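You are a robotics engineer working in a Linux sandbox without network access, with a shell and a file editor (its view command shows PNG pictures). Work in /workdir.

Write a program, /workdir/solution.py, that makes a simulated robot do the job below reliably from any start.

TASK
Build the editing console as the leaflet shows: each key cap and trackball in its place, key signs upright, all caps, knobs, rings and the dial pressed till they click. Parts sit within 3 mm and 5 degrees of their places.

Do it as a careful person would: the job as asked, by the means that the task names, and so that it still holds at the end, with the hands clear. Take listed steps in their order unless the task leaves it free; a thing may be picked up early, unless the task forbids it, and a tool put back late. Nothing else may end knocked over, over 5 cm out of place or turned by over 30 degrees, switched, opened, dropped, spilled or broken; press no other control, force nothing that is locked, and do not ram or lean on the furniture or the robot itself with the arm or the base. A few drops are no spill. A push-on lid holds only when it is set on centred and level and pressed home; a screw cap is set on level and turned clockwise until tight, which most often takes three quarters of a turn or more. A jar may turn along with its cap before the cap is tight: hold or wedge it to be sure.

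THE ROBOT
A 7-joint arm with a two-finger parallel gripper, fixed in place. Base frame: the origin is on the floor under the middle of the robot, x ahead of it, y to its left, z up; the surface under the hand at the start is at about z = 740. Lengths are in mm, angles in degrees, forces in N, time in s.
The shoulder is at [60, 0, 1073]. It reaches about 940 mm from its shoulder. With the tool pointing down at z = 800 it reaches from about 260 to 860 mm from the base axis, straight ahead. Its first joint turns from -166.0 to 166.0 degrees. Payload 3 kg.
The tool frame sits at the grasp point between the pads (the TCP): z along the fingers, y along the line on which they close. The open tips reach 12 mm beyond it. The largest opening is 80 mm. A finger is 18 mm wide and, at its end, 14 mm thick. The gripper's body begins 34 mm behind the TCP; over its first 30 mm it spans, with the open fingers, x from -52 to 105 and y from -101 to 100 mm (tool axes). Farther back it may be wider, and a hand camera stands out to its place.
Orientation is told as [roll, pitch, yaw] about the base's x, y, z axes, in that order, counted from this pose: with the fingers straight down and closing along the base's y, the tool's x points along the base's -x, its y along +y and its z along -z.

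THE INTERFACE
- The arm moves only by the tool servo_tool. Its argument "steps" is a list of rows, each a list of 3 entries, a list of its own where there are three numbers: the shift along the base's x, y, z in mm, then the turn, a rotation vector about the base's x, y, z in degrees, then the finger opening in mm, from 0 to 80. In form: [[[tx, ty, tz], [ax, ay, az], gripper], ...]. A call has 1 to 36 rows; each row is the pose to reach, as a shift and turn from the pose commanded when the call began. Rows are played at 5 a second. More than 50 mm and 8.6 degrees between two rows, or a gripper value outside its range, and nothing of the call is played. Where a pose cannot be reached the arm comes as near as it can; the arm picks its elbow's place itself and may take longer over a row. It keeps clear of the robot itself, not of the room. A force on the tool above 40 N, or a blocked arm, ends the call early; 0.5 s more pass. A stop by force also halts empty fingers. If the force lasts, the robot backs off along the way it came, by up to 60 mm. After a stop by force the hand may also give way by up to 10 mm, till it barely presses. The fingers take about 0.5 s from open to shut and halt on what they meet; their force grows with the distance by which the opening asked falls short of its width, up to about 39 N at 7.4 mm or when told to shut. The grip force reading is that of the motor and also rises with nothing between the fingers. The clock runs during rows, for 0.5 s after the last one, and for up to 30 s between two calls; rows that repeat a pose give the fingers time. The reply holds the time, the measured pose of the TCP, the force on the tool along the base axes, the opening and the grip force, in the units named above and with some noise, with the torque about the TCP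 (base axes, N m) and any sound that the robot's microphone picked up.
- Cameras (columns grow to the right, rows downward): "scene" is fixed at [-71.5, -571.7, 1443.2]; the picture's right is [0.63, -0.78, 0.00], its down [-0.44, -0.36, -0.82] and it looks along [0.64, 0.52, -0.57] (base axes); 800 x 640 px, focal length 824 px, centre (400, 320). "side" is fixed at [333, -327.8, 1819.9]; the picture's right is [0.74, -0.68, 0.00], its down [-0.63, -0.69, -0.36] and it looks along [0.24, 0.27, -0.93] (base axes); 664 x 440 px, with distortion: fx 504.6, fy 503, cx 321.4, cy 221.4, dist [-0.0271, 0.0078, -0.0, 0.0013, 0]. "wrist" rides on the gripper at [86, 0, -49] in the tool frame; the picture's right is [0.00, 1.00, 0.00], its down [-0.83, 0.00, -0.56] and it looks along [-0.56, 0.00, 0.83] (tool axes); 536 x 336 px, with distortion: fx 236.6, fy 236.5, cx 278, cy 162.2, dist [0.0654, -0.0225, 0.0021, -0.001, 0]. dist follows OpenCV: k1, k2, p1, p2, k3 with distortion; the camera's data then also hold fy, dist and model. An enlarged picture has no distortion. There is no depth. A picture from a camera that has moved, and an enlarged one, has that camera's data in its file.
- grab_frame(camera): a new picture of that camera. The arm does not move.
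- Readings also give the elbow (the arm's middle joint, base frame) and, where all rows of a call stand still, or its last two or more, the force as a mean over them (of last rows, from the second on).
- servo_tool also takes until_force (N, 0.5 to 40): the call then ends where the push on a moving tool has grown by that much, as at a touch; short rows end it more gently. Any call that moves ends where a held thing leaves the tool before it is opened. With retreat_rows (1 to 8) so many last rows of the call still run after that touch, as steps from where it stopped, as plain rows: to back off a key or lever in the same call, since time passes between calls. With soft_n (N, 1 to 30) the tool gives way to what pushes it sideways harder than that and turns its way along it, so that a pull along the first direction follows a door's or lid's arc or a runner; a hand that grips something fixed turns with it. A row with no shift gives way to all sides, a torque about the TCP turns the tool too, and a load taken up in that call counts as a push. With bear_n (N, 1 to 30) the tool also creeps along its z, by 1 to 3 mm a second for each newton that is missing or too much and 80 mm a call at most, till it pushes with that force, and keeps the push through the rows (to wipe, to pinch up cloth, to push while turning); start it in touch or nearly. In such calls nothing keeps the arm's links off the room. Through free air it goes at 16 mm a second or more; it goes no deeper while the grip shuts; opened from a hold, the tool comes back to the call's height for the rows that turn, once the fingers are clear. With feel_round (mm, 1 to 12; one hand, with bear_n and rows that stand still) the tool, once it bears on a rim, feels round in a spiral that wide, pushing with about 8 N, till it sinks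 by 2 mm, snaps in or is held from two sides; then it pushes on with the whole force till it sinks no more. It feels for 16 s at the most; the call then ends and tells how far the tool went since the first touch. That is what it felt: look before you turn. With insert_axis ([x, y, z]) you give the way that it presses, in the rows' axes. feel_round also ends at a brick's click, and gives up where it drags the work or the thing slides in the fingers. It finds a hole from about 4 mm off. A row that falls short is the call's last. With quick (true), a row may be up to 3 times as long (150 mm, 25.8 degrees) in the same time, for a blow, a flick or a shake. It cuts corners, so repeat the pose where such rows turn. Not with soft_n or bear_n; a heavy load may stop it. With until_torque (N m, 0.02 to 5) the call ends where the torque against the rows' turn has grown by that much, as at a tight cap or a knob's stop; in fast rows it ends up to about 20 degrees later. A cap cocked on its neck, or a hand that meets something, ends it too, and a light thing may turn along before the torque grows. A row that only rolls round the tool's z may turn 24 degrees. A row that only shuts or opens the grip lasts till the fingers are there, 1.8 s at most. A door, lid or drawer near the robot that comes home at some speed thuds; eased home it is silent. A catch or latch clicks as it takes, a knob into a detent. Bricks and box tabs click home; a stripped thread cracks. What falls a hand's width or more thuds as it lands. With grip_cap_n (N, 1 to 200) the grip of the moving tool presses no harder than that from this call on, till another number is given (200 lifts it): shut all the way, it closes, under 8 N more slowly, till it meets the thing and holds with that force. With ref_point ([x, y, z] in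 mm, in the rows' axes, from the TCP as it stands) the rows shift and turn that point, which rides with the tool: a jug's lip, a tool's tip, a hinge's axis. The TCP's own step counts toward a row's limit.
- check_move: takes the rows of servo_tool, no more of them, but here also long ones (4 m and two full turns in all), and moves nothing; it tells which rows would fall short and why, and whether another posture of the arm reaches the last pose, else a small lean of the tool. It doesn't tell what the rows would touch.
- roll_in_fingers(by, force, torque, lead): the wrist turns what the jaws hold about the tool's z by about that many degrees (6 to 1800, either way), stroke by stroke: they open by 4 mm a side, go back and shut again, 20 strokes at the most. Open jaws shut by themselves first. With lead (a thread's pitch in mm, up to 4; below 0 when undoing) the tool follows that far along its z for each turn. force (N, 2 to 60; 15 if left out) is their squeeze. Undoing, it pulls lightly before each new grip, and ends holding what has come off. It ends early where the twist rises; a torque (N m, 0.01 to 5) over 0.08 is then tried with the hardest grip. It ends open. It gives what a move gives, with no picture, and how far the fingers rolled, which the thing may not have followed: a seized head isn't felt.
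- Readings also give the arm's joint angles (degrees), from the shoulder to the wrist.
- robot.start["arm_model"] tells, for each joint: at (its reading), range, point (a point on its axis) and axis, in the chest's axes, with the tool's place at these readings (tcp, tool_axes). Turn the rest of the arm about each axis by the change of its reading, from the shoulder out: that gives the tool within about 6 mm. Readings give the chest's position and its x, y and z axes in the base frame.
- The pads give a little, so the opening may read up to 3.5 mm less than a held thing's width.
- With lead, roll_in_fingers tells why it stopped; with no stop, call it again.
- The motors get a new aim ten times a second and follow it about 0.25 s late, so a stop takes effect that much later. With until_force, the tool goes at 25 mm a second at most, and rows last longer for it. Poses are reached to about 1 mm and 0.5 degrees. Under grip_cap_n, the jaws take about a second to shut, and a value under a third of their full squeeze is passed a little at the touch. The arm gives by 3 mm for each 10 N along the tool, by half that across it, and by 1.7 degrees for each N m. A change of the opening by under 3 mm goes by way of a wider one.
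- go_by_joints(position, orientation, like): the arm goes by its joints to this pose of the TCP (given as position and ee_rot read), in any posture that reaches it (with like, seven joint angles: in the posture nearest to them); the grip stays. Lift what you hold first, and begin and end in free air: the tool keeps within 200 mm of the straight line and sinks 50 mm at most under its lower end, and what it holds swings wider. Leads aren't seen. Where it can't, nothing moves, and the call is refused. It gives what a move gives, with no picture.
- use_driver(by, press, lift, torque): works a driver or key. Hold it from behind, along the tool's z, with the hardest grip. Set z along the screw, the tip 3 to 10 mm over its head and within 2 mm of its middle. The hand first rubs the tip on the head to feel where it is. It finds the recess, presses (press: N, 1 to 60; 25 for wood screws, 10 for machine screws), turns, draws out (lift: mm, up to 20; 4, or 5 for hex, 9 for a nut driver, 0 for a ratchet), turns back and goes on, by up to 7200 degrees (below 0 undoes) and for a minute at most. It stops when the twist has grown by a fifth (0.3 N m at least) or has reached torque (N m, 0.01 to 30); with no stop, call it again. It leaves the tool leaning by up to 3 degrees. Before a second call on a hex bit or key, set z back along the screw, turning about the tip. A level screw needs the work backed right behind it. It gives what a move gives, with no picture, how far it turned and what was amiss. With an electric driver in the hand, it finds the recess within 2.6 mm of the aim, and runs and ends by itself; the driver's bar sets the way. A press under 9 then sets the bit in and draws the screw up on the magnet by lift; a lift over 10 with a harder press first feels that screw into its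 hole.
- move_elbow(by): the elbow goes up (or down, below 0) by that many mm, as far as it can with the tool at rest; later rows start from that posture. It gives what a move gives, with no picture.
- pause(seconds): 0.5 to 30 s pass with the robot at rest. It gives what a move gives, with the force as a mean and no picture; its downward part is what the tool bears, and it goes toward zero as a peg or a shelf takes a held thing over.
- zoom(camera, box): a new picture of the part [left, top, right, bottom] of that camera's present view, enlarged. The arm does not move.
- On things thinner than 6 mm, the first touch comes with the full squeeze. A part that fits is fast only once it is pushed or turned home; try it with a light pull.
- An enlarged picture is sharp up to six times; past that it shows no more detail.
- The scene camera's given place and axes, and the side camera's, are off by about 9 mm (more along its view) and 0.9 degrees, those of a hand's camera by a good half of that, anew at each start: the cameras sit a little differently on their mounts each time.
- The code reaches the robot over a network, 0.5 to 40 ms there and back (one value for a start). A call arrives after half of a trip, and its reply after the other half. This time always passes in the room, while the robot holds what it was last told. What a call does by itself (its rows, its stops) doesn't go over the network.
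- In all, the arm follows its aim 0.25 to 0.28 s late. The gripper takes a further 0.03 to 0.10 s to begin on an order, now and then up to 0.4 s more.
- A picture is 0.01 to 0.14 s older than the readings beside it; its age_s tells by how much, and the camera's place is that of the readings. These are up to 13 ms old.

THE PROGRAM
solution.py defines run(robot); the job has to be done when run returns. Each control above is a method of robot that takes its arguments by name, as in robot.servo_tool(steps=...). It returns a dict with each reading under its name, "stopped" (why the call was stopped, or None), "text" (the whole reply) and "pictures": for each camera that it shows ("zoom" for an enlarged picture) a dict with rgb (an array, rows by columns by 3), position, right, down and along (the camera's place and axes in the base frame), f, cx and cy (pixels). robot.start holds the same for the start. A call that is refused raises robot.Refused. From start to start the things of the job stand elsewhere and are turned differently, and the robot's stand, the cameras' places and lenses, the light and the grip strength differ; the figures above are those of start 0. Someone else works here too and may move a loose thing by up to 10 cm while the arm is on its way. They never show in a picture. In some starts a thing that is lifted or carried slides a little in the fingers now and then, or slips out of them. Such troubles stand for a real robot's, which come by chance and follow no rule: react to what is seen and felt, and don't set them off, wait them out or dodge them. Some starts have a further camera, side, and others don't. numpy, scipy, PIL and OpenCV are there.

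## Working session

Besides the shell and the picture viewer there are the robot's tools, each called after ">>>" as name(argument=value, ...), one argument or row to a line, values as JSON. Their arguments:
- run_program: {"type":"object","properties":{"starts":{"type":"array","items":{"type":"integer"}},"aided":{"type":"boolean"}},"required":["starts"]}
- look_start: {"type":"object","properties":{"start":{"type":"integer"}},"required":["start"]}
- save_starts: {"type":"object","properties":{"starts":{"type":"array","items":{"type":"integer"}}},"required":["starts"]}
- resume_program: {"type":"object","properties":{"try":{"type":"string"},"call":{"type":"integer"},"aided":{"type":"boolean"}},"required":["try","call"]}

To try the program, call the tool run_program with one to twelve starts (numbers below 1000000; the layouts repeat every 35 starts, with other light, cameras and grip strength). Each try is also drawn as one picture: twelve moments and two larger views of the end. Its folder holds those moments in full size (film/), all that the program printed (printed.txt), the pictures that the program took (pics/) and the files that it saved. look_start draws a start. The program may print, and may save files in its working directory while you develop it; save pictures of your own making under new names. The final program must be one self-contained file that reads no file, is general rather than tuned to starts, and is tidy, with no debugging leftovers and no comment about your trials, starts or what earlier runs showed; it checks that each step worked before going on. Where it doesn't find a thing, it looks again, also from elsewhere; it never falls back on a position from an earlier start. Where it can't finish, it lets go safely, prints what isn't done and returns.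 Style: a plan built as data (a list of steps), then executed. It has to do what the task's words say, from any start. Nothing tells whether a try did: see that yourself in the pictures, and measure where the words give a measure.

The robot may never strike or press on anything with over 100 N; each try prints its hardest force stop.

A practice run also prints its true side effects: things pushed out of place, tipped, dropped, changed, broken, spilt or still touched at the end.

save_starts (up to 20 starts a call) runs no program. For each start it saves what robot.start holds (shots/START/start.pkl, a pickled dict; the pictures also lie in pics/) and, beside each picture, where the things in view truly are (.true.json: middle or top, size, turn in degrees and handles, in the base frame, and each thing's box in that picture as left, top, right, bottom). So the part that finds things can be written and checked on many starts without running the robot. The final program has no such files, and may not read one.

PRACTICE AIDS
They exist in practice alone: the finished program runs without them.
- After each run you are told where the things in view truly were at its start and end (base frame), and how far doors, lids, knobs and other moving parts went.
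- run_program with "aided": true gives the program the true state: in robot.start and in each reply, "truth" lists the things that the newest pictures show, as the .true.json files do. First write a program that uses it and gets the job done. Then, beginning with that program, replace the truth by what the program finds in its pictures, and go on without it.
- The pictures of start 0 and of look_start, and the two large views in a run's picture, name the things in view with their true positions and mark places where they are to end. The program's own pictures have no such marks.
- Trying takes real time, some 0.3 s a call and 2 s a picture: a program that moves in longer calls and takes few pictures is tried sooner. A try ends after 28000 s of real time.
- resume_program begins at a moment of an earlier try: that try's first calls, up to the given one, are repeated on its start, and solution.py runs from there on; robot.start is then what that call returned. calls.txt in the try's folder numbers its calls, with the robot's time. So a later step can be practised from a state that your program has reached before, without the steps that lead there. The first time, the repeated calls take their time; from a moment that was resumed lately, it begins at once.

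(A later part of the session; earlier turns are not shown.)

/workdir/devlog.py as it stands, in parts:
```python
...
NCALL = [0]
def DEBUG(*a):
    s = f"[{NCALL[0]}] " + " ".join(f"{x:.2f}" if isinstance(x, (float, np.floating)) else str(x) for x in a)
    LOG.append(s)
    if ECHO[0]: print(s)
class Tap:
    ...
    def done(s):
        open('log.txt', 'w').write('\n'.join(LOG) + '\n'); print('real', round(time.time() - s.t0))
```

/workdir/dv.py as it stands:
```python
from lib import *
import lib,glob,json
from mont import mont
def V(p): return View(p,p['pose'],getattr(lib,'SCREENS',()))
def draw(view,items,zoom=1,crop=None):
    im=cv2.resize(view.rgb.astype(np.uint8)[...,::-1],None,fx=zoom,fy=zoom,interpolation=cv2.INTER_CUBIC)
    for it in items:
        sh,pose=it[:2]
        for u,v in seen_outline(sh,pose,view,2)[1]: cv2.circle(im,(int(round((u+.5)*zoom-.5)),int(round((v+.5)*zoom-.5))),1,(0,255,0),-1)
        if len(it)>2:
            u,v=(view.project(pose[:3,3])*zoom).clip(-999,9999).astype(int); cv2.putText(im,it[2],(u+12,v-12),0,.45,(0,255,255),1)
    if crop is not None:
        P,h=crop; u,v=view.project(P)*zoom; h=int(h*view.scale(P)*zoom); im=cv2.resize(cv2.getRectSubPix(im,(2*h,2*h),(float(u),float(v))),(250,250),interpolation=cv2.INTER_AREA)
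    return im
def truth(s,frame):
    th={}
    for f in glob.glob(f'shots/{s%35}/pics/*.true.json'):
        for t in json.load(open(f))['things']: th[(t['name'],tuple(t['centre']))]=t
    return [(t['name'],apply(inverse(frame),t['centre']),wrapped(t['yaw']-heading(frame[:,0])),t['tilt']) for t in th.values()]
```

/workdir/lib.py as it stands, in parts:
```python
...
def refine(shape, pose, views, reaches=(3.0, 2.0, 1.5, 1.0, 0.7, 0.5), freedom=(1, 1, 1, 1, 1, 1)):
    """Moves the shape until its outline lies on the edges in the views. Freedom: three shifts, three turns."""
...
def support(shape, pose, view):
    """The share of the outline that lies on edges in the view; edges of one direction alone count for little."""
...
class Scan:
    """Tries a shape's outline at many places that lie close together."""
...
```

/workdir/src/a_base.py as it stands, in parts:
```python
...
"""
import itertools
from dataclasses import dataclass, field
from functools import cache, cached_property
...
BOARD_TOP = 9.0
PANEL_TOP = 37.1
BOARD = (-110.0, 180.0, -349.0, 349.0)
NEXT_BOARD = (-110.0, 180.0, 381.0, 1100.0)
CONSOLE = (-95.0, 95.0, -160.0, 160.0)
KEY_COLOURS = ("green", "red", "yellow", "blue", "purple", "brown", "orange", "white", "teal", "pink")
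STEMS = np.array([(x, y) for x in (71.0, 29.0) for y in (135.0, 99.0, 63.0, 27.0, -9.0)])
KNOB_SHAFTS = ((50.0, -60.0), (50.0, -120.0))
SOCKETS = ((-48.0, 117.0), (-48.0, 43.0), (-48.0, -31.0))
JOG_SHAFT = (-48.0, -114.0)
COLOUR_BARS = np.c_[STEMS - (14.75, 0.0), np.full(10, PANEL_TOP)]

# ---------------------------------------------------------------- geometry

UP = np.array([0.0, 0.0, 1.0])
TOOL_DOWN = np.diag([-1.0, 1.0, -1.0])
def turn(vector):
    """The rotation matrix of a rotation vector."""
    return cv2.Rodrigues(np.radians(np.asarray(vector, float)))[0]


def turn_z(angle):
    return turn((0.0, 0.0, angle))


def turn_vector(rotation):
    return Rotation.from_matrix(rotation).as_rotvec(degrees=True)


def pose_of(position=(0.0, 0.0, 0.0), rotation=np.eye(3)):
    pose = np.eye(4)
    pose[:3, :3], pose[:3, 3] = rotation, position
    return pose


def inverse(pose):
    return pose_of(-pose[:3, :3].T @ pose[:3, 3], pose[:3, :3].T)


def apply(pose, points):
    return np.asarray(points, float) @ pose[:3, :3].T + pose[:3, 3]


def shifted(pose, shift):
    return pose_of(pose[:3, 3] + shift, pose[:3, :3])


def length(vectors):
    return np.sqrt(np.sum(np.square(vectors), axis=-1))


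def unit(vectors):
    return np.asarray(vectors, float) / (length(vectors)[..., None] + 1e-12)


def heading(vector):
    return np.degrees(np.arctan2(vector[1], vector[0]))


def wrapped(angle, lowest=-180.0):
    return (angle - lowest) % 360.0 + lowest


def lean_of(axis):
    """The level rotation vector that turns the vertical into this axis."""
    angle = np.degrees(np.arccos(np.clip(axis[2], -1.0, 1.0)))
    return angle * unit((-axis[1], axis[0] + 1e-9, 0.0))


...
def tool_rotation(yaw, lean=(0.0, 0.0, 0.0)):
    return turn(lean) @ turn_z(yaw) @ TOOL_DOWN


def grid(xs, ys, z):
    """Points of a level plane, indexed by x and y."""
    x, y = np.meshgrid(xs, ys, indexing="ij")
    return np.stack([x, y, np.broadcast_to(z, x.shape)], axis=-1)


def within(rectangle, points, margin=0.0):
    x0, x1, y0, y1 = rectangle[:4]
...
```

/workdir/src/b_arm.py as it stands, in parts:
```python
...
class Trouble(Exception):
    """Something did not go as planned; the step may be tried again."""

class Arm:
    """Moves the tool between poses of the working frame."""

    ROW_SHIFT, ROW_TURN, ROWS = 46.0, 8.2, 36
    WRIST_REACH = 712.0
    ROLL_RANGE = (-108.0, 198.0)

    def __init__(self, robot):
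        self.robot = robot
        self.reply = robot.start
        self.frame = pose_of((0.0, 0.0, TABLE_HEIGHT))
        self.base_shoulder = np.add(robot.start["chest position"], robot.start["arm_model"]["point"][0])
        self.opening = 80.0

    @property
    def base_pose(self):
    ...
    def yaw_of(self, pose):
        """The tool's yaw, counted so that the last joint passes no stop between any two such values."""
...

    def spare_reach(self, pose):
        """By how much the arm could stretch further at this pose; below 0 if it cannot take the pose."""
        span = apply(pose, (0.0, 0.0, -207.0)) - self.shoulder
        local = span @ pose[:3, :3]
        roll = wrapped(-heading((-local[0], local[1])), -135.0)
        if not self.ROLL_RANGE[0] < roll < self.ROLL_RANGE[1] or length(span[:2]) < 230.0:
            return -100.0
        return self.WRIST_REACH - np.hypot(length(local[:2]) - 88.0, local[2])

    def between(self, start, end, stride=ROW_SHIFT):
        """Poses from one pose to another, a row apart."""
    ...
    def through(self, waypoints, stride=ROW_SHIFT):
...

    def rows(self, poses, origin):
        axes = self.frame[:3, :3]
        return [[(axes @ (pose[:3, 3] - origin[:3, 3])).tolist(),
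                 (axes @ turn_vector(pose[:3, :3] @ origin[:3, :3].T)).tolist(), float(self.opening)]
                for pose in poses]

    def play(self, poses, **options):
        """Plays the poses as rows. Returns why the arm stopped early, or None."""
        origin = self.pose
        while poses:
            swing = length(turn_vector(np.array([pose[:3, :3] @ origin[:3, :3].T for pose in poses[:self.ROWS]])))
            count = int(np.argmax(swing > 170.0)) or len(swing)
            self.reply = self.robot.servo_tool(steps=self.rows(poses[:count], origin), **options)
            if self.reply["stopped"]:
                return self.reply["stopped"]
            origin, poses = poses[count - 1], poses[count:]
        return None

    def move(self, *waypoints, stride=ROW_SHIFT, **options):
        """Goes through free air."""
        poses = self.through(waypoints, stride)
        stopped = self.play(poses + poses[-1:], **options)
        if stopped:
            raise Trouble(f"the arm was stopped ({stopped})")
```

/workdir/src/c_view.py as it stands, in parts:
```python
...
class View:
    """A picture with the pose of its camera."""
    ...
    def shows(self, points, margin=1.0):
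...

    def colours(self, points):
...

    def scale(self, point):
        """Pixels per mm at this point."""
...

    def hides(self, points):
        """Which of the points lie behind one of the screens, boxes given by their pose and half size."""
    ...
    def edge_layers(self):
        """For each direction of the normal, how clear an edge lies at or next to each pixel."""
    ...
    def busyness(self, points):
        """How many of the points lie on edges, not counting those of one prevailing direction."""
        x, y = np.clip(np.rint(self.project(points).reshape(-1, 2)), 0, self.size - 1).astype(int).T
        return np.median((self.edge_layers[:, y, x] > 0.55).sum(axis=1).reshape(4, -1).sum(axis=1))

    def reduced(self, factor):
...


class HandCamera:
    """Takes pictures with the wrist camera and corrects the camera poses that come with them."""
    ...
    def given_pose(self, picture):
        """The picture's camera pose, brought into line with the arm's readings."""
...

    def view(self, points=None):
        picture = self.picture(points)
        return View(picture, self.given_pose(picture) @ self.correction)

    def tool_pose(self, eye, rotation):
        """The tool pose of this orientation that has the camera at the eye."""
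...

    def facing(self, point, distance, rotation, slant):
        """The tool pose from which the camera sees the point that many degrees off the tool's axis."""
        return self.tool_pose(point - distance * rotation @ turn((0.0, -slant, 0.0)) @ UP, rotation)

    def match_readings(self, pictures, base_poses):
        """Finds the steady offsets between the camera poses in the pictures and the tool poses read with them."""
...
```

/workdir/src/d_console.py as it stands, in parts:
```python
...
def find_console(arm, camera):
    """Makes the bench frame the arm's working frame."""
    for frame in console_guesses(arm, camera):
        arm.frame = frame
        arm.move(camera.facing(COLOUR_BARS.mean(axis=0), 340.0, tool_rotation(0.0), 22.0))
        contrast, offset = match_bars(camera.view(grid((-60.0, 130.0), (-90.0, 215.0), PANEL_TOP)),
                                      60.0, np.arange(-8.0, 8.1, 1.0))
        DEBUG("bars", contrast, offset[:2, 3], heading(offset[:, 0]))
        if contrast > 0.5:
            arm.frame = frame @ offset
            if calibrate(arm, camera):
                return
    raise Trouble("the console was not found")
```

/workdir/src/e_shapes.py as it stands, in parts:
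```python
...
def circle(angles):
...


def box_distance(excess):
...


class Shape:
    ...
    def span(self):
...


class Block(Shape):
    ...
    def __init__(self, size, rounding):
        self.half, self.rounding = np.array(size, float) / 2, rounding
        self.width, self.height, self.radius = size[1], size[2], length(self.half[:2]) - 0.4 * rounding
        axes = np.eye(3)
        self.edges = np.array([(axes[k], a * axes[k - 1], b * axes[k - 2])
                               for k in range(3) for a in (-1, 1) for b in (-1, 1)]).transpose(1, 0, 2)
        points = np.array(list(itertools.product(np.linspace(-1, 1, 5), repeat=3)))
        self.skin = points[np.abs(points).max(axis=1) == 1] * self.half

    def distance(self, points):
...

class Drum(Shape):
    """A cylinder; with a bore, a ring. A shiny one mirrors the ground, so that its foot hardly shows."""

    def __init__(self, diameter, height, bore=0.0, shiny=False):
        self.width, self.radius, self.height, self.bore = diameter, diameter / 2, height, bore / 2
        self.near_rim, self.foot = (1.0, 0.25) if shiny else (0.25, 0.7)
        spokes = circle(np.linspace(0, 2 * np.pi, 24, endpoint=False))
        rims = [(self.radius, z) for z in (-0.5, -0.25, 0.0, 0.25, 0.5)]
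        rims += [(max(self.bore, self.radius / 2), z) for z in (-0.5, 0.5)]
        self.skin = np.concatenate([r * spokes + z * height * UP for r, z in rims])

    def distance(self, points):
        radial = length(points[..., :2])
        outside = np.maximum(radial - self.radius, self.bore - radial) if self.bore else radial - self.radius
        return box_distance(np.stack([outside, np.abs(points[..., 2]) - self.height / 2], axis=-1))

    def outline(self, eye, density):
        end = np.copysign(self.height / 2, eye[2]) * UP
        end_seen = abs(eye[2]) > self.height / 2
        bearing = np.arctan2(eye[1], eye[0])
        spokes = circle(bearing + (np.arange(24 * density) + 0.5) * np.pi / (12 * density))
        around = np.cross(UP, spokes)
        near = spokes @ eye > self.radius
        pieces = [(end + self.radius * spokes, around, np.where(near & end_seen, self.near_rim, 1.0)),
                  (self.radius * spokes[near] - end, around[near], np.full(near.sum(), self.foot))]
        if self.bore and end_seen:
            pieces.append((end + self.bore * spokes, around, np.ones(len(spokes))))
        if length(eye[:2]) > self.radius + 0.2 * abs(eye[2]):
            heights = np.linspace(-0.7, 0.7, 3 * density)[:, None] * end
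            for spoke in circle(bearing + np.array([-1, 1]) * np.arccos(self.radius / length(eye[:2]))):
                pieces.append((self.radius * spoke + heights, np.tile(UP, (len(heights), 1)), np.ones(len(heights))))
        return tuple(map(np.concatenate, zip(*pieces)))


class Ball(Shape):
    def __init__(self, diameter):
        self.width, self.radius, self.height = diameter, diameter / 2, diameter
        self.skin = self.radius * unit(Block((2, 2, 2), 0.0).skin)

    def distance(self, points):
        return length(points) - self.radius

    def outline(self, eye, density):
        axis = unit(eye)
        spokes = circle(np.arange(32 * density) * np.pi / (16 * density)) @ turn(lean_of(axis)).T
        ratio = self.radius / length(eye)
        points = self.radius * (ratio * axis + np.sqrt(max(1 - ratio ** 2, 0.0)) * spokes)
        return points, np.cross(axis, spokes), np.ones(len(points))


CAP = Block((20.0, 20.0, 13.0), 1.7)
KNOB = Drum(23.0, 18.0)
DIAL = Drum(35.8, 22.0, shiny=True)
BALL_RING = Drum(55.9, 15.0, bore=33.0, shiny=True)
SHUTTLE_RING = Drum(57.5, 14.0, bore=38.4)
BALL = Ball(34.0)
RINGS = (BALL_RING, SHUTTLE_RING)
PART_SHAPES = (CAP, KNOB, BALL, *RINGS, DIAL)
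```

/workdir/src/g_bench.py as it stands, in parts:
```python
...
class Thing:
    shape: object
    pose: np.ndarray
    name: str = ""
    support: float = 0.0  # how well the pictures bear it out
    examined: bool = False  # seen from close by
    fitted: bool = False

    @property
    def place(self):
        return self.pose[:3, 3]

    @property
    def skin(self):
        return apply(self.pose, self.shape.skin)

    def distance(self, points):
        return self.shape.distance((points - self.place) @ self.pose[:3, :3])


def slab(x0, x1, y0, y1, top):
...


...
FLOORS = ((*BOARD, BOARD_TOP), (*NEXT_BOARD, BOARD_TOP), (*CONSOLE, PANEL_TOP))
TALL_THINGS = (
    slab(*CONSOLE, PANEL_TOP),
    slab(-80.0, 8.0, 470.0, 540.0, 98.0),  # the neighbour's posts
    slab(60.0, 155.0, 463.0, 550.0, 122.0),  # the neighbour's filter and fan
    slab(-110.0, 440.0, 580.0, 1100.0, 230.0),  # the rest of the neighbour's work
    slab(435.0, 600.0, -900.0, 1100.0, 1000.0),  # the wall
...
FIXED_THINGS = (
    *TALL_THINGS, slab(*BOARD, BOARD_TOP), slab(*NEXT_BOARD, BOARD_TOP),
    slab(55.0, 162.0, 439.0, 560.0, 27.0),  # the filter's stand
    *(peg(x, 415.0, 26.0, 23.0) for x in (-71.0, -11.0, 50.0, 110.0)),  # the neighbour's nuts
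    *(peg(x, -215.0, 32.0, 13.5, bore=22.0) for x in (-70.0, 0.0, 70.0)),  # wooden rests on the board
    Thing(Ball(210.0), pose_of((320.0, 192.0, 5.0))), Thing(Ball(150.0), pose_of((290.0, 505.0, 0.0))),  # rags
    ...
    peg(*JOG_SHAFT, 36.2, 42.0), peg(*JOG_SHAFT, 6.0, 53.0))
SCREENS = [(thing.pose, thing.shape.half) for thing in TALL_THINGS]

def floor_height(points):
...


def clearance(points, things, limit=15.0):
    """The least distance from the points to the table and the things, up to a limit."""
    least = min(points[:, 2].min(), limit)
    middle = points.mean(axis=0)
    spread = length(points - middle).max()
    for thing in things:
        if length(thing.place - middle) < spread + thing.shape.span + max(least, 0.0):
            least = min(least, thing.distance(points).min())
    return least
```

View /workdir/v/a.png

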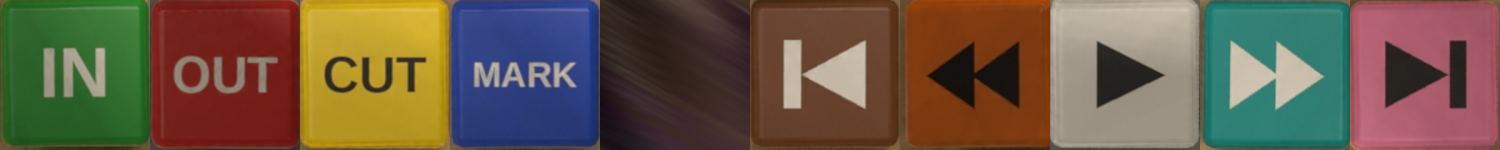

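```bash
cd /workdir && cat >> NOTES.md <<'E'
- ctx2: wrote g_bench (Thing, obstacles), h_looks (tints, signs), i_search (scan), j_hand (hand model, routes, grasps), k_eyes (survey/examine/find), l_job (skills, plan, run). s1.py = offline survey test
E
python3 - <<'E'
p='/workdir/src/g_bench.py'; s=open(p).read()
a=s.index('def clearance')
s=s[:a]+'''class Obstacles:
    """The table, the fixed things and some parts."""

    def __init__(self, parts=()):
        self.things = [*FIXED_THINGS, *parts]
        self.low = np.array([thing.skin.min(axis=0) for thing in self.things]) - 1.0
        self.high = np.array([thing.skin.max(axis=0) for thing in self.things]) + 1.0

    def clearance(self, points, limit=0.0):
        """The least distance from the points to any obstacle, up to a limit; below 0 inside one."""
        least = min(points[:, 2].min(), limit)
        low, high = self.low - limit, self.high + limit
        near = np.flatnonzero(np.all((low < points.max(axis=0)) & (high > points.min(axis=0)), axis=1))
        inside = np.logical_and.reduce([(points[:, k] > low[near, k, None]) & (points[:, k] < high[near, k, None])
                                        for k in range(3)])
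        for k in np.flatnonzero(inside.any(axis=1)):
            least = min(least, self.things[near[k]].distance(points[inside[k]]).min())
        return least


BARE_BENCH = Obstacles()


'''
s=s.replace("SCREENS = [(thing.pose, thing.shape.half) for thing in TALL_THINGS]","SCREENS = [(thing.pose, thing.shape.half - 1.0) for thing in LARGE_THINGS]")
s=s.replace("TALL_THINGS = (\n    slab(*CONSOLE, PANEL_TOP),","LARGE_THINGS = (\n    *(slab(*floor) for floor in FLOORS),").replace("*TALL_THINGS, slab(*BOARD, BOARD_TOP), slab(*NEXT_BOARD, BOARD_TOP),","*LARGE_THINGS,")
open(p,'w').write(s)

p='/workdir/src/e_shapes.py'; s=open(p).read()
a=s.index('class Drum'); b=s.index('class Ball')
s=s[:a]+'''class Drum(Shape):
    """A cylinder; with a bore, a ring. A shiny one mirrors the ground, so that its foot hardly shows."""

    def __init__(self, diameter, height, bore=0.0, foot_bore=None, shiny=False, ribbed=False):
        self.width, self.radius, self.height = diameter, diameter / 2, height
        self.bore, self.foot_bore, self.ribbed = bore / 2, (foot_bore or bore) / 2, ribbed
        self.near_rim, self.foot = (1.0, 0.25) if shiny else (0.25, 0.7)
        spokes = circle(np.linspace(0, 2 * np.pi, 24, endpoint=False))
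        rims = [(self.radius, z) for z in (-0.5, -0.25, 0.0, 0.25, 0.5)]
        rims += [(max(self.bore, self.radius / 2), z) for z in (-0.5, 0.5)]
        self.skin = np.concatenate([r * spokes + z * height * UP for r, z in rims])

    def distance(self, points):
        radial = length(points[..., :2])
        outside = np.maximum(radial - self.radius, self.bore - radial) if self.bore else radial - self.radius
        return box_distance(np.stack([outside, np.abs(points[..., 2]) - self.height / 2], axis=-1))

    def outline(self, eye, density):
        end = np.copysign(self.height / 2, eye[2]) * UP
        end_seen = abs(eye[2]) > self.height / 2
        bearing = np.arctan2(eye[1], eye[0])
        spokes = circle(bearing + (np.arange(24 * density) + 0.5) * np.pi / (12 * density))
        around = spokes[:, [1, 0, 2]] * (-1.0, 1.0, 0.0)
        near = spokes @ eye > self.radius
        plain = np.ones(len(spokes))
        pieces = [(end + self.radius * spokes, around, np.where(near & end_seen, self.near_rim, 1.0)),
                  (self.radius * spokes[near] - end, around[near], self.foot * plain[near])]
        if self.bore and end_seen:
            pieces.append((end + (self.bore if eye[2] > 0 else self.foot_bore) * spokes, around, plain))
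        if self.ribbed and end_seen:
            pieces.append((end + 0.8 * self.radius * spokes, spokes, 1.5 * plain))
        if length(eye[:2]) > self.radius + 0.2 * abs(eye[2]):
            heights = np.linspace(-0.7, 0.7, 3 * density)[:, None] * end
            for spoke in circle(bearing + np.array([-1, 1]) * np.arccos(self.radius / length(eye[:2]))):
                pieces.append((self.radius * spoke + heights, np.tile(UP, (len(heights), 1)), np.ones(len(heights))))
        return tuple(map(np.concatenate, zip(*pieces)))


'''+s[b:]
s=s.replace("22.0, shiny=True)","22.0, shiny=True, ribbed=True)").replace("Drum(55.9, 15.0, bore=33.0,","Drum(56.0, 15.0, bore=33.0, foot_bore=45.0,")
s=s.replace('''        points = np.array(list(itertools.product(np.linspace(-1, 1, 5), repeat=3)))
        self.skin = points[np.abs(points).max(axis=1) == 1] * self.half
''','''        points = np.array([p for p in itertools.product(np.linspace(-1, 1, 5), repeat=3) if 1 in np.abs(p)])
        self.skin = points * (self.half - rounding) + rounding * unit(np.trunc(points))
''')
open(p,'w').write(s)

p='/workdir/src/c_view.py'; s=open(p).read()
s=s.replace("np.median((self.edge_layers[:, y, x] > 0.55).sum(axis=1).reshape(4, -1).sum(axis=1))","np.median((self.edge_layers[:, y, x] > 0.55).reshape(4, -1).sum(axis=1))")
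s=s.replace('''    def view(self, points=None):
        picture = self.picture(points)
        return View(picture, self.given_pose(picture) @ self.correction)''','''    def view(self, points=None, screens=()):
        picture = self.picture(points)
        return View(picture, self.given_pose(picture) @ self.correction, screens)''')
s=s.replace('''    def facing(self, point, distance, rotation, slant):
        """The tool pose from which the camera sees the point that many degrees off the tool's axis."""
        return self.tool_pose(point - distance * rotation @ turn((0.0, -slant, 0.0)) @ UP, rotation)

''','')
open(p,'w').write(s)
p='/workdir/src/d_console.py'; s=open(p).read()
s=s.replace("camera.facing(COLOUR_BARS.mean(axis=0), 340.0, tool_rotation(0.0), 22.0)","camera.tool_pose(COLOUR_BARS.mean(axis=0) + (-127.0, 0.0, 315.0), tool_rotation(0.0))")
open(p,'w').write(s)

p='/workdir/src/b_arm.py'; s=open(p).read()
s=s.replace('''        self.opening = 80.0
''','''        self.opening = 80.0
        self.heard = ""
''')
s=s.replace('''        if not self.ROLL_RANGE[0] < roll < self.ROLL_RANGE[1] or length(span[:2]) < 230.0:
''','''        nearest = 230.0 + 190.0 * max(0.0, unit(span[:2]) @ pose[:2, 2])
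        if not self.ROLL_RANGE[0] < roll < self.ROLL_RANGE[1] or length(span[:2]) < nearest:
''')
a=s.index("    def rows(")
s=s[:a]+'''    def rows(self, poses, origin):
        """The poses as shifts and turns from the origin; the turns run on smoothly past half a turn."""
        axes = self.frame[:3, :3]
        rows, swing = [], np.zeros(3)
        for pose in poses:
            short = turn_vector(pose[:3, :3] @ origin[:3, :3].T)
            long = short - 360.0 * unit(short)
            swing = short if length(short - swing) <= length(long - swing) else long
            rows.append([(axes @ (pose[:3, 3] - origin[:3, 3])).tolist(), (axes @ swing).tolist(), float(self.opening)])
        return rows

    def reaches(self, poses):
        """Whether the joints can follow these poses."""
        every = -(-len(poses) // self.ROWS)
        rows = self.rows(poses, self.pose)[::-every][::-1]
        return "would fall short" not in self.robot.check_move(steps=rows)["text"]

    def send(self, rows, **options):
        self.reply = self.robot.servo_tool(steps=rows, **options)
        self.heard += f" {self.reply.get('heard', '')}"
        return self.reply["stopped"]

    def play(self, poses, **options):
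        """Plays the poses as rows. Returns why the arm stopped early, or None."""
        origin = self.pose
        while poses:
            rows = self.rows(poses[:self.ROWS], origin)
            count = int(np.argmax([length(row[1]) > 170.0 for row in rows])) or len(rows)
            if stopped := self.send(rows[:count], **options):
                return stopped
            origin, poses = poses[count - 1], poses[count:]
        return None

    def move(self, *waypoints, stride=ROW_SHIFT):
        """Goes through free air."""
        poses = self.through(waypoints, stride)
        if stopped := self.play(poses + poses[-1:]):
            raise Trouble(f"the arm was {stopped}")

    def feel(self, *waypoints, force, stride=3.5):
        """Goes slowly and halts at a push of this force. Returns whether it halted."""
        return self.play(self.through(waypoints, stride), until_force=force) is not None

    def grip(self, opening):
        self.opening = opening
        self.send(self.rows([self.pose], self.pose))


'''
open(p,'w').write(s)
E
cat > src/h_looks.py <<'E'
# ---------------------------------------------------------------- colours and signs

FLOOR_TINTS = {0.0: (1.0, 1.0, 1.0), BOARD_TOP: (1.28, 1.09, 0.9), PANEL_TOP: (0.49, 0.5, 0.54)}
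PARTS = {  # each part's shape, and its colour as a share of the table's
    "green cap": (CAP, (0.43, 1.03, 0.54)), "red cap": (CAP, (1.29, 0.41, 0.41)),
    "yellow cap": (CAP, (1.47, 1.34, 0.37)), "blue cap": (CAP, (0.39, 0.61, 1.42)),
    "purple cap": (CAP, (0.82, 0.46, 1.21)), "brown cap": (CAP, (0.85, 0.57, 0.46)),
    "orange cap": (CAP, (1.46, 0.81, 0.34)), "white cap": (CAP, (1.5, 1.51, 1.65)),
    "teal cap": (CAP, (0.34, 1.04, 1.14)), "pink cap": (CAP, (1.47, 0.93, 1.22)),
    "black ball": (BALL, (0.26, 0.25, 0.25)), "grey ball": (BALL, (0.8, 0.81, 0.88)),
    "white ball": (BALL, (1.38, 1.37, 1.37)), "knob": (KNOB, (0.37, 0.36, 0.4)),
    "ball ring": (BALL_RING, (1.32, 1.34, 1.52)), "shuttle ring": (SHUTTLE_RING, (0.39, 0.39, 0.44)),
    "dial": (DIAL, (1.08, 1.08, 1.23))}
LETTERS = {  # each letter's width, and its stroke as x, y, x, y, ...
    "A": (72, (10, 64, 36, 5, 62, 64, 54, 46, 18, 46)),
    "C": (72, (61, 18, 53, 9, 39, 5, 19, 13, 11, 35, 19, 56, 39, 64, 53, 60, 62, 50)),
    "D": (72, (14, 6, 38, 6, 55, 14, 62, 35, 55, 55, 38, 63, 14, 63, 14, 6)),
    "I": (28, (14, 5, 14, 64)),
    "K": (72, (14, 5, 14, 64, 14, 45, 57, 5, 32, 30, 60, 64)),
    "M": (83, (14, 64, 14, 5, 20, 5, 42, 64, 63, 5, 69, 5, 69, 64)),
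    "N": (72, (14, 64, 14, 5, 58, 64, 58, 5)),
    "O": (78, (39, 5, 19, 13, 11, 35, 19, 56, 39, 64, 59, 56, 67, 35, 59, 13, 39, 5)),
    "R": (72, (14, 64, 14, 6, 48, 6, 59, 14, 59, 28, 48, 37, 14, 37, 42, 37, 60, 64)),
    "T": (61, (6, 6, 55, 6, 30, 6, 30, 64)),
    "U": (72, (14, 5, 14, 46, 21, 60, 36, 64, 51, 60, 58, 46, 58, 5))}
WORDS = {"green cap": "IN", "red cap": "OUT", "yellow cap": "CUT", "blue cap": "MARK", "purple cap": "UNDO"}
SYMBOLS = {  # on a face of 240 units: arrowheads as their base and tip, and bars as their two sides
    "brown cap": ([(185, 82)], [(54, 82)]), "orange cap": ([(119, 41), (191, 117)], []),
    "white cap": ([(75, 184)], []), "teal cap": ([(48, 125), (121, 198)], []), "pink cap": ([(56, 158)], [(159, 186)])}
LIGHT_MARKS = ("green cap", "red cap", "blue cap", "purple cap", "brown cap", "teal cap")
HOLE = "hole"
OVERTURN = pose_of(rotation=np.diag([1.0, -1.0, -1.0]))


def tint_of(thing, views):
    """The thing's colour as a share of the table's colour in the same light."""
    shape = thing.shape
    spokes = circle(np.arange(40) * np.pi / 20)
    inside = apply(thing.pose, spokes * 0.8 * shape.radius if shape in RINGS else 0.75 * shape.skin)
    around = np.concatenate([thing.place + spokes * (shape.span + gap) for gap in (5.0, 10.0, 16.0)])
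    around[:, 2] = floor_height(around)
    floors = np.array([FLOOR_TINTS[height] for height in around[:, 2]])
    return np.mean([np.median(view.colours(inside), axis=0) / (np.median(view.colours(around) / floors, axis=0) + 1.0)
                    for view in views], axis=0)


def colour_misfits(thing, views):
    """For each part of the thing's shape, how far the thing's colour is from it; up to about 1 is usual."""
    seen = np.log(tint_of(thing, views) + 0.2)
    misfits = {}
    for name, (shape, tint) in PARTS.items():
        if shape is thing.shape:
            known = np.log(np.add(tint, 0.2))
            shade = np.mean(seen - known)
            misfits[name] = np.hypot(length(seen - known - shade) / (0.09 + 0.3 * known.std()),
                                     shade / (0.5 if shape in (BALL_RING, DIAL) else 0.22))
    return misfits


@cache
def drawn_mark(name):
    """The inner 16 mm of a face with a cap's sign or with a hole, at 4 pixels per mm."""
    face = np.zeros((240, 240), np.uint8)
    if name in WORDS:
        widths = [LETTERS[letter][0] for letter in WORDS[name]]
        size = min(1.13, 173.0 / sum(widths))
        for k, letter in enumerate(WORDS[name]):
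            stroke = np.reshape(LETTERS[letter][1], (-1, 2)) + (sum(widths[:k]) - sum(widths) / 2, -36.0)
            cv2.polylines(face, [np.int32(120.5 + size * stroke)], False, 255, round(13 * size))
    elif name in SYMBOLS:
        for base, tip in SYMBOLS[name][0]:
            cv2.fillPoly(face, [np.int32([(base, 65), (base, 174), (tip, 120)])], 255)
        for left, right in SYMBOLS[name][1]:
            face[65:175, left:right] = 255
    else:
        cv2.circle(face, (120, 120), 42, 255, -1)
    mark = cv2.GaussianBlur(cv2.resize(np.float32(face), (80, 80), interpolation=cv2.INTER_AREA), (0, 0), 0.8)
    return mark[8:-8, 8:-8] * (1 if name in LIGHT_MARKS else -1)


def top_faces(shape, pose, views):
    """The inner 18 mm of the shape's top, with its x pointing up, from each view that shows it."""
    steps = np.arange(8.875, -9.0, -0.25)
    points = apply(pose, grid(steps, steps, shape.height / 2))
    faces = []
    for view in views:
        seen = view.shows(points) & ~view.hides(points)
        if unit(view.eye - pose[:3, 3]) @ pose[:3, 2] > 0.35 and seen.mean() > 0.4:
            face = np.sqrt(view.colours(points)).mean(axis=-1)
            faces.append(cv2.GaussianBlur(np.where(seen, face, np.median(face[seen])), (0, 0), 0.7))
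    return faces


def mark_likeness(faces, name, quarter_turns=0):
    """How well the faces show the mark, turned anticlockwise by so many quarters."""
    mark = np.ascontiguousarray(np.rot90(drawn_mark(name), quarter_turns))
    return np.mean([cv2.matchTemplate(face, mark, cv2.TM_CCOEFF_NORMED).max() for face in faces]) if faces else 0.0


def read_sign(pose, views, misfits):
    """The likeness, the name and the true pose of a cap with this top, or with this top turned by quarters."""
    faces = top_faces(CAP, pose, views)
    readings = [(mark_likeness(faces, name, k), name, pose @ pose_of(rotation=turn_z(90.0 * k)))
                for name in misfits for k in range(4)]
    return max(readings, key=lambda reading: reading[0] - 0.1 * misfits[reading[1]])


E
cat > src/i_search.py <<'E'
# ---------------------------------------------------------------- finding parts in pictures

def attitudes(shape, tilts, step):
    """Rotations of the shape that are tilted by these angles and about a step apart otherwise."""
    if shape is BALL:
        return [np.eye(3)]
    rotations = []
    for tilt in tilts:
        count = max(1, 4 * round(90.0 * np.sin(np.radians(tilt)) / step))
        for bearing in np.arange(count) * 360.0 / count:
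            for spin in np.arange(0.0, 90.0, step) if shape is CAP else (0.0,):
                rotations.append(turn_z(bearing) @ turn((0.0, tilt, 0.0)) @ turn_z(spin))
    return rotations


@cache
def ways_to_lie(shape, at_a_step):
    """The height of the shape's middle and its rotations: flat or leaning on a board's edge, and on its side."""
    flat = attitudes(shape, (0.0, 180.0) if shape is BALL_RING else (0.0,), 15.0)
    if shape is BALL:
        return [(shape.radius, flat)]
    if at_a_step:
        tilt = 370.0 / shape.radius
        flat += attitudes(shape, (tilt,), min(1.5 * tilt, 30.0))
    sideways = [turn_z(bearing) @ turn((0.0, 90.0, 0.0)) for bearing in range(0, 180, 15)]
    return [(shape.height / 2, flat), (shape.width / 2, sideways)]


def fit(shape, pose, views, **options):
    pose = refine(shape, pose, views, **options)
    return Thing(shape, pose, support=np.mean([support(shape, pose, view) ** 0.5 for view in views]) ** 2)


def credit(thing):
    """The thing's support, less something if it stands on its side, which parts seldom do."""
    return thing.support * (1.0 if abs(thing.pose[2, 2]) > 0.6 else 0.85 if thing.shape in (CAP, KNOB) else 0.65)


def overlap(one, other):
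    """Whether two things share so much room that only one of them can be there."""
    apart = length(one.place - other.place)
    return apart < one.shape.span + other.shape.span and (
        apart < 8.0 or min(one.distance(other.skin).min(), other.distance(one.skin).min()) < -3.5)


def can_lie_there(thing, obstacles):
    """Whether the thing rests on something, or sits on a place that is meant for its shape."""
    return abs(obstacles.clearance(thing.skin, 5.0)) < 3.5 or any(
        PARTS[step.part][0] is thing.shape and -2.0 < thing.place[2] - step.place[2] < 14.0
        and length(thing.place[:2] - step.place[:2]) < 3.0 for step in PLAN)


def spot_parts(views, area, obstacles):
    """What may be parts within a rectangle of the bench, going by their outlines and colours."""
    edges = [np.linspace(low, high, int(np.ceil((high - low) / 48.0)) + 1) for low, high in (area[:2], area[2:])]
    for (x0, x1), (y0, y1) in itertools.product(*map(itertools.pairwise, edges)):
        around = grid(np.arange(x0 - 15.0, x1 + 15.0), np.arange(y0 - 15.0, y1 + 15.0), 15.0)
        if min(view.busyness(around) for view in views) < 15.0:
            continue
        floors = floor_height(around)
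        levels = np.unique(np.r_[floors.ravel(), floors.min() + 4.5 * (np.ptp(floors) > 0)])
        if floors.max() == PANEL_TOP:
            levels = np.r_[levels, PANEL_TOP + 5.0, PANEL_TOP - 10.0]
        plane = grid(np.arange(x0, x1, 0.9), np.arange(y0, y1, 0.9), 0.0).reshape(-1, 3)
        for shape in PART_SHAPES:
            for height, rotations in ways_to_lie(shape, len(levels) > 1):
                scan = Scan(views, np.concatenate([plane + (level + height) * UP for level in levels]))
                likeness, pose = scan.best(shape, rotations)[0]
                if likeness > 0.42 and (BARE_BENCH.clearance(pose[None, :3, 3], 5.0) > 2.0):
                    thing = fit(shape, pose, views, reaches=(2.5, 2.0, 1.5, 1.0))
                    thing.misfits = colour_misfits(thing, views)
                    if credit(thing) > 0.33 and min(thing.misfits.values()) < 2.0 and can_lie_there(thing, obstacles):
                        yield thing


def pin_down(thing, views, obstacles):
    """The best fit of the thing's shape near its supposed pose in close views, or None."""
    shape = thing.shape
    coarse = [view.reduced(26.0 / (shape.span + 4.0) / view.scale(thing.place)) for view in views]
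    steps = np.arange(-7.0, 7.1, 1.0)
    scan = Scan(coarse, thing.place + np.array(list(itertools.product(steps, repeat=3))))
    poses = [thing.pose] + [pose for _, rotations in ways_to_lie(shape, True)
                            for _, pose in scan.best(shape, rotations, 2)]
    best = None
    for thorough in (False, True):
        if thorough:
            poses = [pose for _, pose in scan.best(shape, attitudes(shape, range(10, 91, 10), 13.0), 12)]
        for pose in poses:
            found = fit(shape, refine(shape, pose, coarse, (2.5, 2.0, 1.5)), views, reaches=(1.5, 1.0, 0.7, 0.5))
            if can_lie_there(found, obstacles) and (best is None or found.support > best.support):
                best = found
        if best and best.support > (0.55 if abs(best.pose[2, 2]) > 0.995 else 0.8):
            break
    if best and (shape is BALL or abs(best.pose[2, 2]) > (0.985 if shape is DIAL else 0.997)):
        best.pose = pose_of(best.place, turn(-lean_of(best.pose[:3, 2] * np.sign(best.pose[2, 2]))) @ best.pose[:3, :3])
        best = fit(shape, best.pose, views, reaches=(0.7, 0.5), freedom=(1, 1, 1, 0, 0, shape is CAP))
    return best


def identify(thing, views):
    """Names the thing and finds which way up it is. Returns whether the views leave no doubt of that."""
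    thing.misfits = colour_misfits(thing, views)
    thing.name = min(thing.misfits, key=thing.misfits.get)
    poses = sorted((thing.pose, thing.pose @ OVERTURN), key=lambda pose: -pose[2, 2])
    lying = poses[0][2, 2] < 0.6
    if thing.shape in (BALL, SHUTTLE_RING):
        thing.pose = poses[0]
        return True
    if thing.shape is BALL_RING:
        votes = [2 * np.mean([support(thing.shape, pose, view) for view in views]) for pose in poses]
    else:
        faces = [top_faces(thing.shape, pose, views) for pose in poses]
        holes = [mark_likeness(side, HOLE) for side in faces]
        votes = [0.5 - hole if side else 0.0 for side, hole in zip(faces, holes)]
    if thing.shape is CAP:
        signs, names, poses = zip(*(read_sign(pose, views, thing.misfits) for pose in poses))
        votes = [sign - max(hole, 0.4) if side else 0.0 for side, sign, hole in zip(faces, signs, holes)]
        top = np.argmax(votes)
        thing.name, thing.pose = names[top], poses[top]
        DEBUG("sign", names, np.array(signs), np.array(holes))
        return signs[top] > 0.65 or (lying and np.ptp(votes) > 0.25)
    DEBUG("votes", np.array(votes))
    thing.pose = poses[np.argmax(votes)]
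    return np.ptp(votes) > 0.2 or not lying


E
python3 - <<'E'
p='/workdir/src/g_bench.py'; s=open(p).read()
s=s.replace('''    name: str = ""
    support: float = 0.0  # how well the pictures bear it out
    examined: bool = False  # seen from close by
    fitted: bool = False
''','''    support: float = 0.0  # how well the pictures bear it out
    misfits: dict = field(default_factory=dict)  # how far its colour is from that of each part
    name: str = ""  # known once it has been seen from close by
    fitted: bool = False  # built into the console
''')
open(p,'w').write(s)
E
cat > src/j_hand.py <<'E'
# ---------------------------------------------------------------- planning grasps

TIGHT, ROOMY = 1.3, 5.0  # the margins that the fingers must have and that they should have
PITCH_RANGE = (-30.0, 48.0)  # how far the hand leans at the table, with the camera's side down and up
HOVER = 100.0


@cache
def hand_points(opening, margin):
    """Points on the fingers, the gripper's body, the camera and the wrist, in the tool frame."""
    points = []
    for z in (13.0, 9.0, 4.0, -3.0, -12.0, -22.0, -34.0):
        half, thick = 9.0 + margin, 14.0 + margin + 0.26 * (12.0 - z)
        for x, y in itertools.product(np.linspace(-half, half, 5), np.linspace(0.0, thick, 4)):
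            if z == 13.0 or abs(x) == half or y == thick:
                points += [(x, opening / 2 + y, z), (x, -opening / 2 - y, z)]
    margin *= 2.0
    xs, ys = np.linspace(-52.0 - margin, 34.0 + margin, 7), np.linspace(-101.0 - margin, 101.0 + margin, 15)
    for x, y in itertools.product(xs, ys):
        points.append((x, y, margin - (46.0 if x < -45.0 else 37.0)))
        if x in xs[[0, -1]] or y in ys[[0, -1]]:
            points += [(x, y, -70.0), (x, y, -105.0)]
    for x, z in ((72.0, -56.0), (88.0, -50.0), (105.0, -54.0), (122.0, -75.0), (105.0, -95.0), (70.0, -120.0)):
        points += [(x + margin, y, z) for y in (-14.0 - margin, 0.0, 14.0 + margin)]
    spokes = circle(np.arange(16) * np.pi / 8)
    return np.concatenate([points, *((85.0 + margin) * spokes + z * UP for z in (-150.0, -210.0, -280.0))])


@dataclass
class Grasp:
    tool: np.ndarray  # the tool's pose on the bench
    held: np.ndarray  # the part's pose in the tool frame
    opening: float


def pitch_of(held):
    """How far the hand leans, with the camera's side up, when the part that it holds is upright."""
    return heading((-held[2, 2], held[0, 2]))


def landing(held):
    """How best to set a held part down: the hand's pitch, the part's tilt at rest, and how far it topples."""
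    pitch = pitch_of(held)
    for tilt, most in ((0.0, 43.0), (90.0, 20.0), (180.0, 180.0)):
        wanted = pitch - np.copysign(tilt, pitch)
        allowed = np.clip(wanted, *PITCH_RANGE)
        if abs(wanted - allowed) <= most:
            return allowed, tilt, abs(wanted - allowed)


def bite(shape, held):
    """The share of the part's flank that lies between the pads."""
    across, high = {CAP: (8.0, 5.0), BALL: (4.0, 4.0)}.get(shape, (3.0, shape.height / 2))
    flank = grid(np.linspace(-across, across, 5), np.linspace(-high, high, 7), 0.0) @ turn_z(pitch_of(held)).T
    x, z = flank[..., 0] + held[0, 3], flank[..., 1] + held[2, 3]
    return np.clip(np.minimum(9.0 - np.abs(x), 12.0 - z) / 2.0, 0.0, 1.0).mean()


def backed_off(tool, distance):
    """The tool drawn upward, but not along the line on which the fingers close."""
    return shifted(tool, distance * unit(UP - tool[2, 1] * tool[:3, 1]))


def all_grasps(part):
    """Ways to take a part by its flanks, each with a cost. The closing fingers may turn the part a little."""
    shape = part.shape
    spins = np.arange(0.0, 360.0, 90.0 if shape is CAP else 15.0)
    for spin, twist, levelling in itertools.product(spins, (0, -20, 20) if shape is CAP else (0,), (0.0, 12.0)):
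        line = part.pose[:3, :3] @ turn_z(spin)[:, 1]
        slope = np.degrees(np.arcsin(np.clip(line[2], -1.0, 1.0)))
        if abs(slope) > 35.0 or (levelling and abs(slope) < 3.0):
            continue
        levelling = np.clip(slope, -levelling, levelling)
        nudge = turn_z(twist) @ turn(levelling * unit(np.cross(UP, line)))
        upright = turn_z(heading(line) + twist - 90.0) @ turn((slope - levelling, 0.0, 0.0))
        for pitch in np.arange(-36.0, 55.0, 6.0):
            rotation = upright @ turn((0.0, pitch, 0.0)) @ TOOL_DOWN
            attitude = TOOL_DOWN if shape is BALL else rotation.T @ nudge @ part.pose[:3, :3]
            _, tilt, topple = landing(attitude)
            if tilt > (90.0 if part.pose[2, 2] < -0.4 else 0.0):
                continue
            cost = 0.1 * abs(pitch) + 0.15 * abs(pitch_of(attitude)) + 0.3 * (topple + abs(levelling)) + abs(twist)
            for weakness, offset in holds(shape, round(pitch_of(attitude))):
                grasp = pose_of(part.place - rotation @ offset, rotation), pose_of(offset, attitude)
                yield cost + weakness, Grasp(*grasp, shape.width * (1.28 if twist else 1.0) + 9.0)
                yield cost + weakness + 6.0, Grasp(*grasp, shape.width * (1.28 if twist else 1.0) + 5.0)


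@cache
def holds(shape, pitch):
    """Places for the part's middle between the pads, each with a cost for a weak hold."""
    attitude = (turn((0.0, pitch, 0.0)) @ TOOL_DOWN).T
    offsets = [np.array((x, 0.0, z)) for x in (0.0, -3.0, 3.0, -6.0, 6.0) for z in np.arange(5.5, 16.5, 1.5)]
    shares = [(bite(shape, pose_of(offset, attitude)), offset) for offset in offsets]
    return [(50.0 * (1.0 - share) ** 2 + 0.4 * abs(offset[0]), offset)
            for share, offset in shares if share > (0.65 if shape is BALL else 0.28)]


class Planner:
    """Chooses grasps and places to let go at, among the parts as they lie now."""

    SET_ASIDE_COST = 18.0

    def __init__(self, arm, parts):
        self.arm, self.parts, self.obstacles = arm, parts, Obstacles(parts)
        self.shoulder, self.yaw = arm.shoulder, arm.yaw_of(arm.pose)

    def room(self, tool, opening, margin=TIGHT):
        """0 if the hand has this margin all round, else less."""
        wrist = apply(tool, (0.0, 0.0, -207.0))
        inward = unit(np.cross(np.cross(tool[:3, 2], self.shoulder - wrist), tool[:3, 2]))
        joint = wrist + 88.0 * inward + 4.5 * BALL.skin
        return self.obstacles.clearance(np.r_[apply(tool, hand_points(opening, margin)), joint])

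    def fits(self, tool, opening):
        """Whether the hand can come down to this pose."""
        return (self.arm.spare_reach(tool) >= 0.0 and self.room(tool, opening) >= 0.0
                and all(self.room(backed_off(tool, up), opening) >= 0.0 for up in (12.0, 30.0, 70.0)))

    def awkwardness(self, tool, opening):
        """A cost for a hand that is cramped or at full stretch."""
        return (-1.5 * self.room(shifted(tool, 0.5 * UP), opening, ROOMY)
                + 0.3 * max(0.0, 25.0 - self.arm.spare_reach(tool)))

    def turning(self, tool):
        return 0.015 * abs(self.arm.yaw_of(tool) - self.yaw)

    def seatings(self, shape, held, place):
        """Yields the tool poses that bring a held part upright to its place."""
        for yaw in (0.0,) if shape is CAP else np.arange(0.0, 360.0, 15.0):
            tool = pose_of(place, turn_z(yaw)) @ inverse(held)
            if abs(pitch_of(held)) < 25.0 and self.fits(shifted(tool, 0.7 * UP), shape.width + 5.0):
                yield tool

    def seating(self, shape, held, place):
        return min(self.seatings(shape, held, place), default=None,
                   key=lambda tool: self.awkwardness(tool, shape.width + 5.0) + self.turning(tool))

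    def grasps(self, part, place=None):
        """Yields the grasps that the hand has room for, the best first; one that serves the place is better."""
        serves, waiting = {}, []
        for order, (cost, grasp) in enumerate(sorted(all_grasps(part), key=lambda entry: entry[0])):
            while waiting and waiting[0][0] <= cost:
                yield heapq.heappop(waiting)[2]
            if self.fits(grasp.tool, grasp.opening):
                key = tuple(grasp.held[:3, 0 if part.shape is CAP else 2:].round(2).ravel())
                if key not in serves:
                    serves[key] = place is None or next(self.seatings(part.shape, grasp.held, place), None) is not None
                cost += self.awkwardness(grasp.tool, grasp.opening) + self.turning(grasp.tool)
                heapq.heappush(waiting, (cost + self.SET_ASIDE_COST * (not serves[key]), order, grasp))
        yield from (grasp for _, _, grasp in sorted(waiting))

    def free_spots(self, shape, near, away_from=None):
        """Level places with room for the fingers all round a part, the handiest first."""
        spots = grid(np.arange(-240.0, 130.0, 15.0), np.arange(-300.0, 310.0, 15.0), 0.0).reshape(-1, 3)
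        spots[:, 2] = floor_height(spots)
        costs = 0.4 * length(spots - near) + 0.3 * length(spots) + np.abs(length(spots - self.shoulder) - 620.0)
        disc = np.concatenate([circle(np.arange(24) * np.pi / 12) * r for r in np.arange(shape.span + 32.0, 0.0, -8.0)])
        for spot in spots[np.argsort(costs)]:
            if (np.ptp(floor_height(spot + disc)) == 0 and self.obstacles.clearance(spot + disc + 3.0 * UP) >= 0.0
                    and (away_from is None or length(spot - away_from) > 130.0)):
                yield spot

    def set_downs(self, shape, held, spot):
        """The tool poses that set a held part down at the spot, the best first."""
        tools = []
        for yaw in np.arange(0.0, 360.0, 20.0):
            tool = pose_of(spot, turn_z(yaw) @ turn((0.0, landing(held)[0], 0.0)) @ TOOL_DOWN)
            points = apply(tool, np.r_[apply(held, shape.skin), hand_points(shape.width + 9.0, TIGHT)])
            tools.append(shifted(tool, (spot[2] + 0.1 - points[:, 2].min()) * UP))
        outward = unit((spot - self.shoulder)[:2])
        return sorted((tool for tool in tools if self.fits(tool, shape.width + 9.0)),
                      key=lambda tool: self.turning(tool) + 8.0 * abs(tool[:2, 2] @ outward))

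    def ways(self, goal, opening, load):
        """Yields waypoints through free air to the goal, for a hand with a load of points."""
        start = self.arm.pose
        middle = 0.85 * np.zeros(3) + 0.15 * self.shoulder
        for roundabout, height in itertools.product((False, True), (HOVER, 140.0, 190.0, 250.0, 320.0)):
            ends = [shifted(pose, max(0.0, height - pose[2, 3]) * UP) for pose in (start, goal)]
            stops = [pose_of((*middle[:2], pose[2, 3]), pose[:3, :3]) for pose in ends if roundabout]
            way = [ends[0], *stops, ends[1]]
            poses = [pose for a, b in itertools.pairwise(way) for pose in self.arm.between(a, b, 25.0)]
            slack = min(0.0, self.room(start, opening, ROOMY), self.room(goal, opening, ROOMY)) * (height > 300.0)
            if all(self.arm.spare_reach(pose) > -5.0 and self.room(pose, opening, ROOMY) >= slack
                   and self.obstacles.clearance(apply(pose, load), 8.0) >= 8.0 for pose in poses):
                yield way[start[2, 3] >= height:] + [goal] * int(goal[2, 3] < height)


E
cat > src/k_eyes.py <<'E'
# ---------------------------------------------------------------- moving about and looking

CUBE = np.array(list(itertools.product((-1.0, 1.0), repeat=3)))
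MAIN_AREAS = [(x, x + 185.0, y, y + 280.0) for k, x in enumerate((-300.0, -115.0, 70.0))
              for y in (-420.0, -140.0, 140.0)[::(-1) ** k]]
OUTER_AREAS = [(255.0, 400.0, 270.0, 470.0), (-300.0, -115.0, 420.0, 660.0), (-115.0, 70.0, 400.0, 480.0),
               (70.0, 255.0, 400.0, 480.0), *((-410.0, -300.0, y, y + 280.0) for y in (-420.0, -140.0, 140.0))]


class Scout:
    """Takes the hand about the bench and keeps track of the parts."""

    def __init__(self, arm, camera):
        self.arm, self.camera = arm, camera
        self.parts = []
        self.last_seen = {}

    def planner(self, *spared):
        return Planner(self.arm, [part for part in self.parts if part not in spared])

    def travel(self, goal, opening=None, load=np.zeros((1, 3)), then=()):
        """Goes to a pose, if a way leads there and on to the further poses. Returns whether it went."""
        opening = self.arm.opening if opening is None else opening
        planner = self.planner()
        for way in itertools.islice(planner.ways(goal, round(max(opening, self.arm.reply["grip_width"])), load), 0, 8, 5):
            poses = self.arm.through([*way, *then])
            easy = all(pose[2, 2] < -0.96 and self.arm.spare_reach(pose) > 15.0 for pose in poses)
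            if easy or self.arm.reaches(poses):
                self.arm.opening = opening
                self.arm.move(*way)
                return True
        return False

    def view(self, points):
        """A view of the points that knows what the fingers and the large things hide."""
        middle = self.arm.reply["grip_width"] / 2 + 12.0
        fingers = [(self.arm.pose @ pose_of((0.0, y, -14.0)), np.array((9.5, 12.6, 26.5))) for y in (-middle, middle)]
        return self.camera.view(points, fingers + SCREENS)

    def look(self, place, radius, dislike):
        """A close view of a place, from the direction that is least disliked and quickly reached."""
        planner, start = self.planner(), self.arm.pose
        sideways = np.cross(unit((place - planner.shoulder) * (1, 1, 0)), UP)
        rays = [turn((side, -slant, 0.0)) @ UP for side in (-28.0, 0.0, 28.0) for slant in (12.0, 26.0, 40.0)]
        choices = []
        for swing, lean in itertools.product(range(-300, 301, 30), (0.0, 20.0, 35.0)):
            rotation = tool_rotation(planner.yaw + swing, lean * sideways)
            if abs(self.arm.yaw_of(pose_of(place, rotation)) - planner.yaw - swing) > 1.0:
                continue
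            for ray, distance in itertools.product(rays, (200.0, 260.0, 330.0)):
                direction = -rotation @ ray
                tool = self.camera.tool_pose(place + distance * direction, rotation)
                effort = max(abs(swing) / 8.0, length(tool[:3, 3] - start[:3, 3]) / 45.0)
                choices.append((effort + 0.2 * lean + 0.07 * distance + dislike(direction), tool, direction))
        for _, tool, direction in sorted(choices, key=lambda choice: choice[0]):
            sight = place + np.arange(45.0, 200.0, 15.0)[:, None] * direction
            if (tool[2, 3] >= HOVER and self.arm.spare_reach(tool) > 10.0 and BARE_BENCH.clearance(sight, 15.0) >= 15.0
                    and planner.room(tool, 80.0, ROOMY) >= 0.0 and self.travel(tool, 80.0)):
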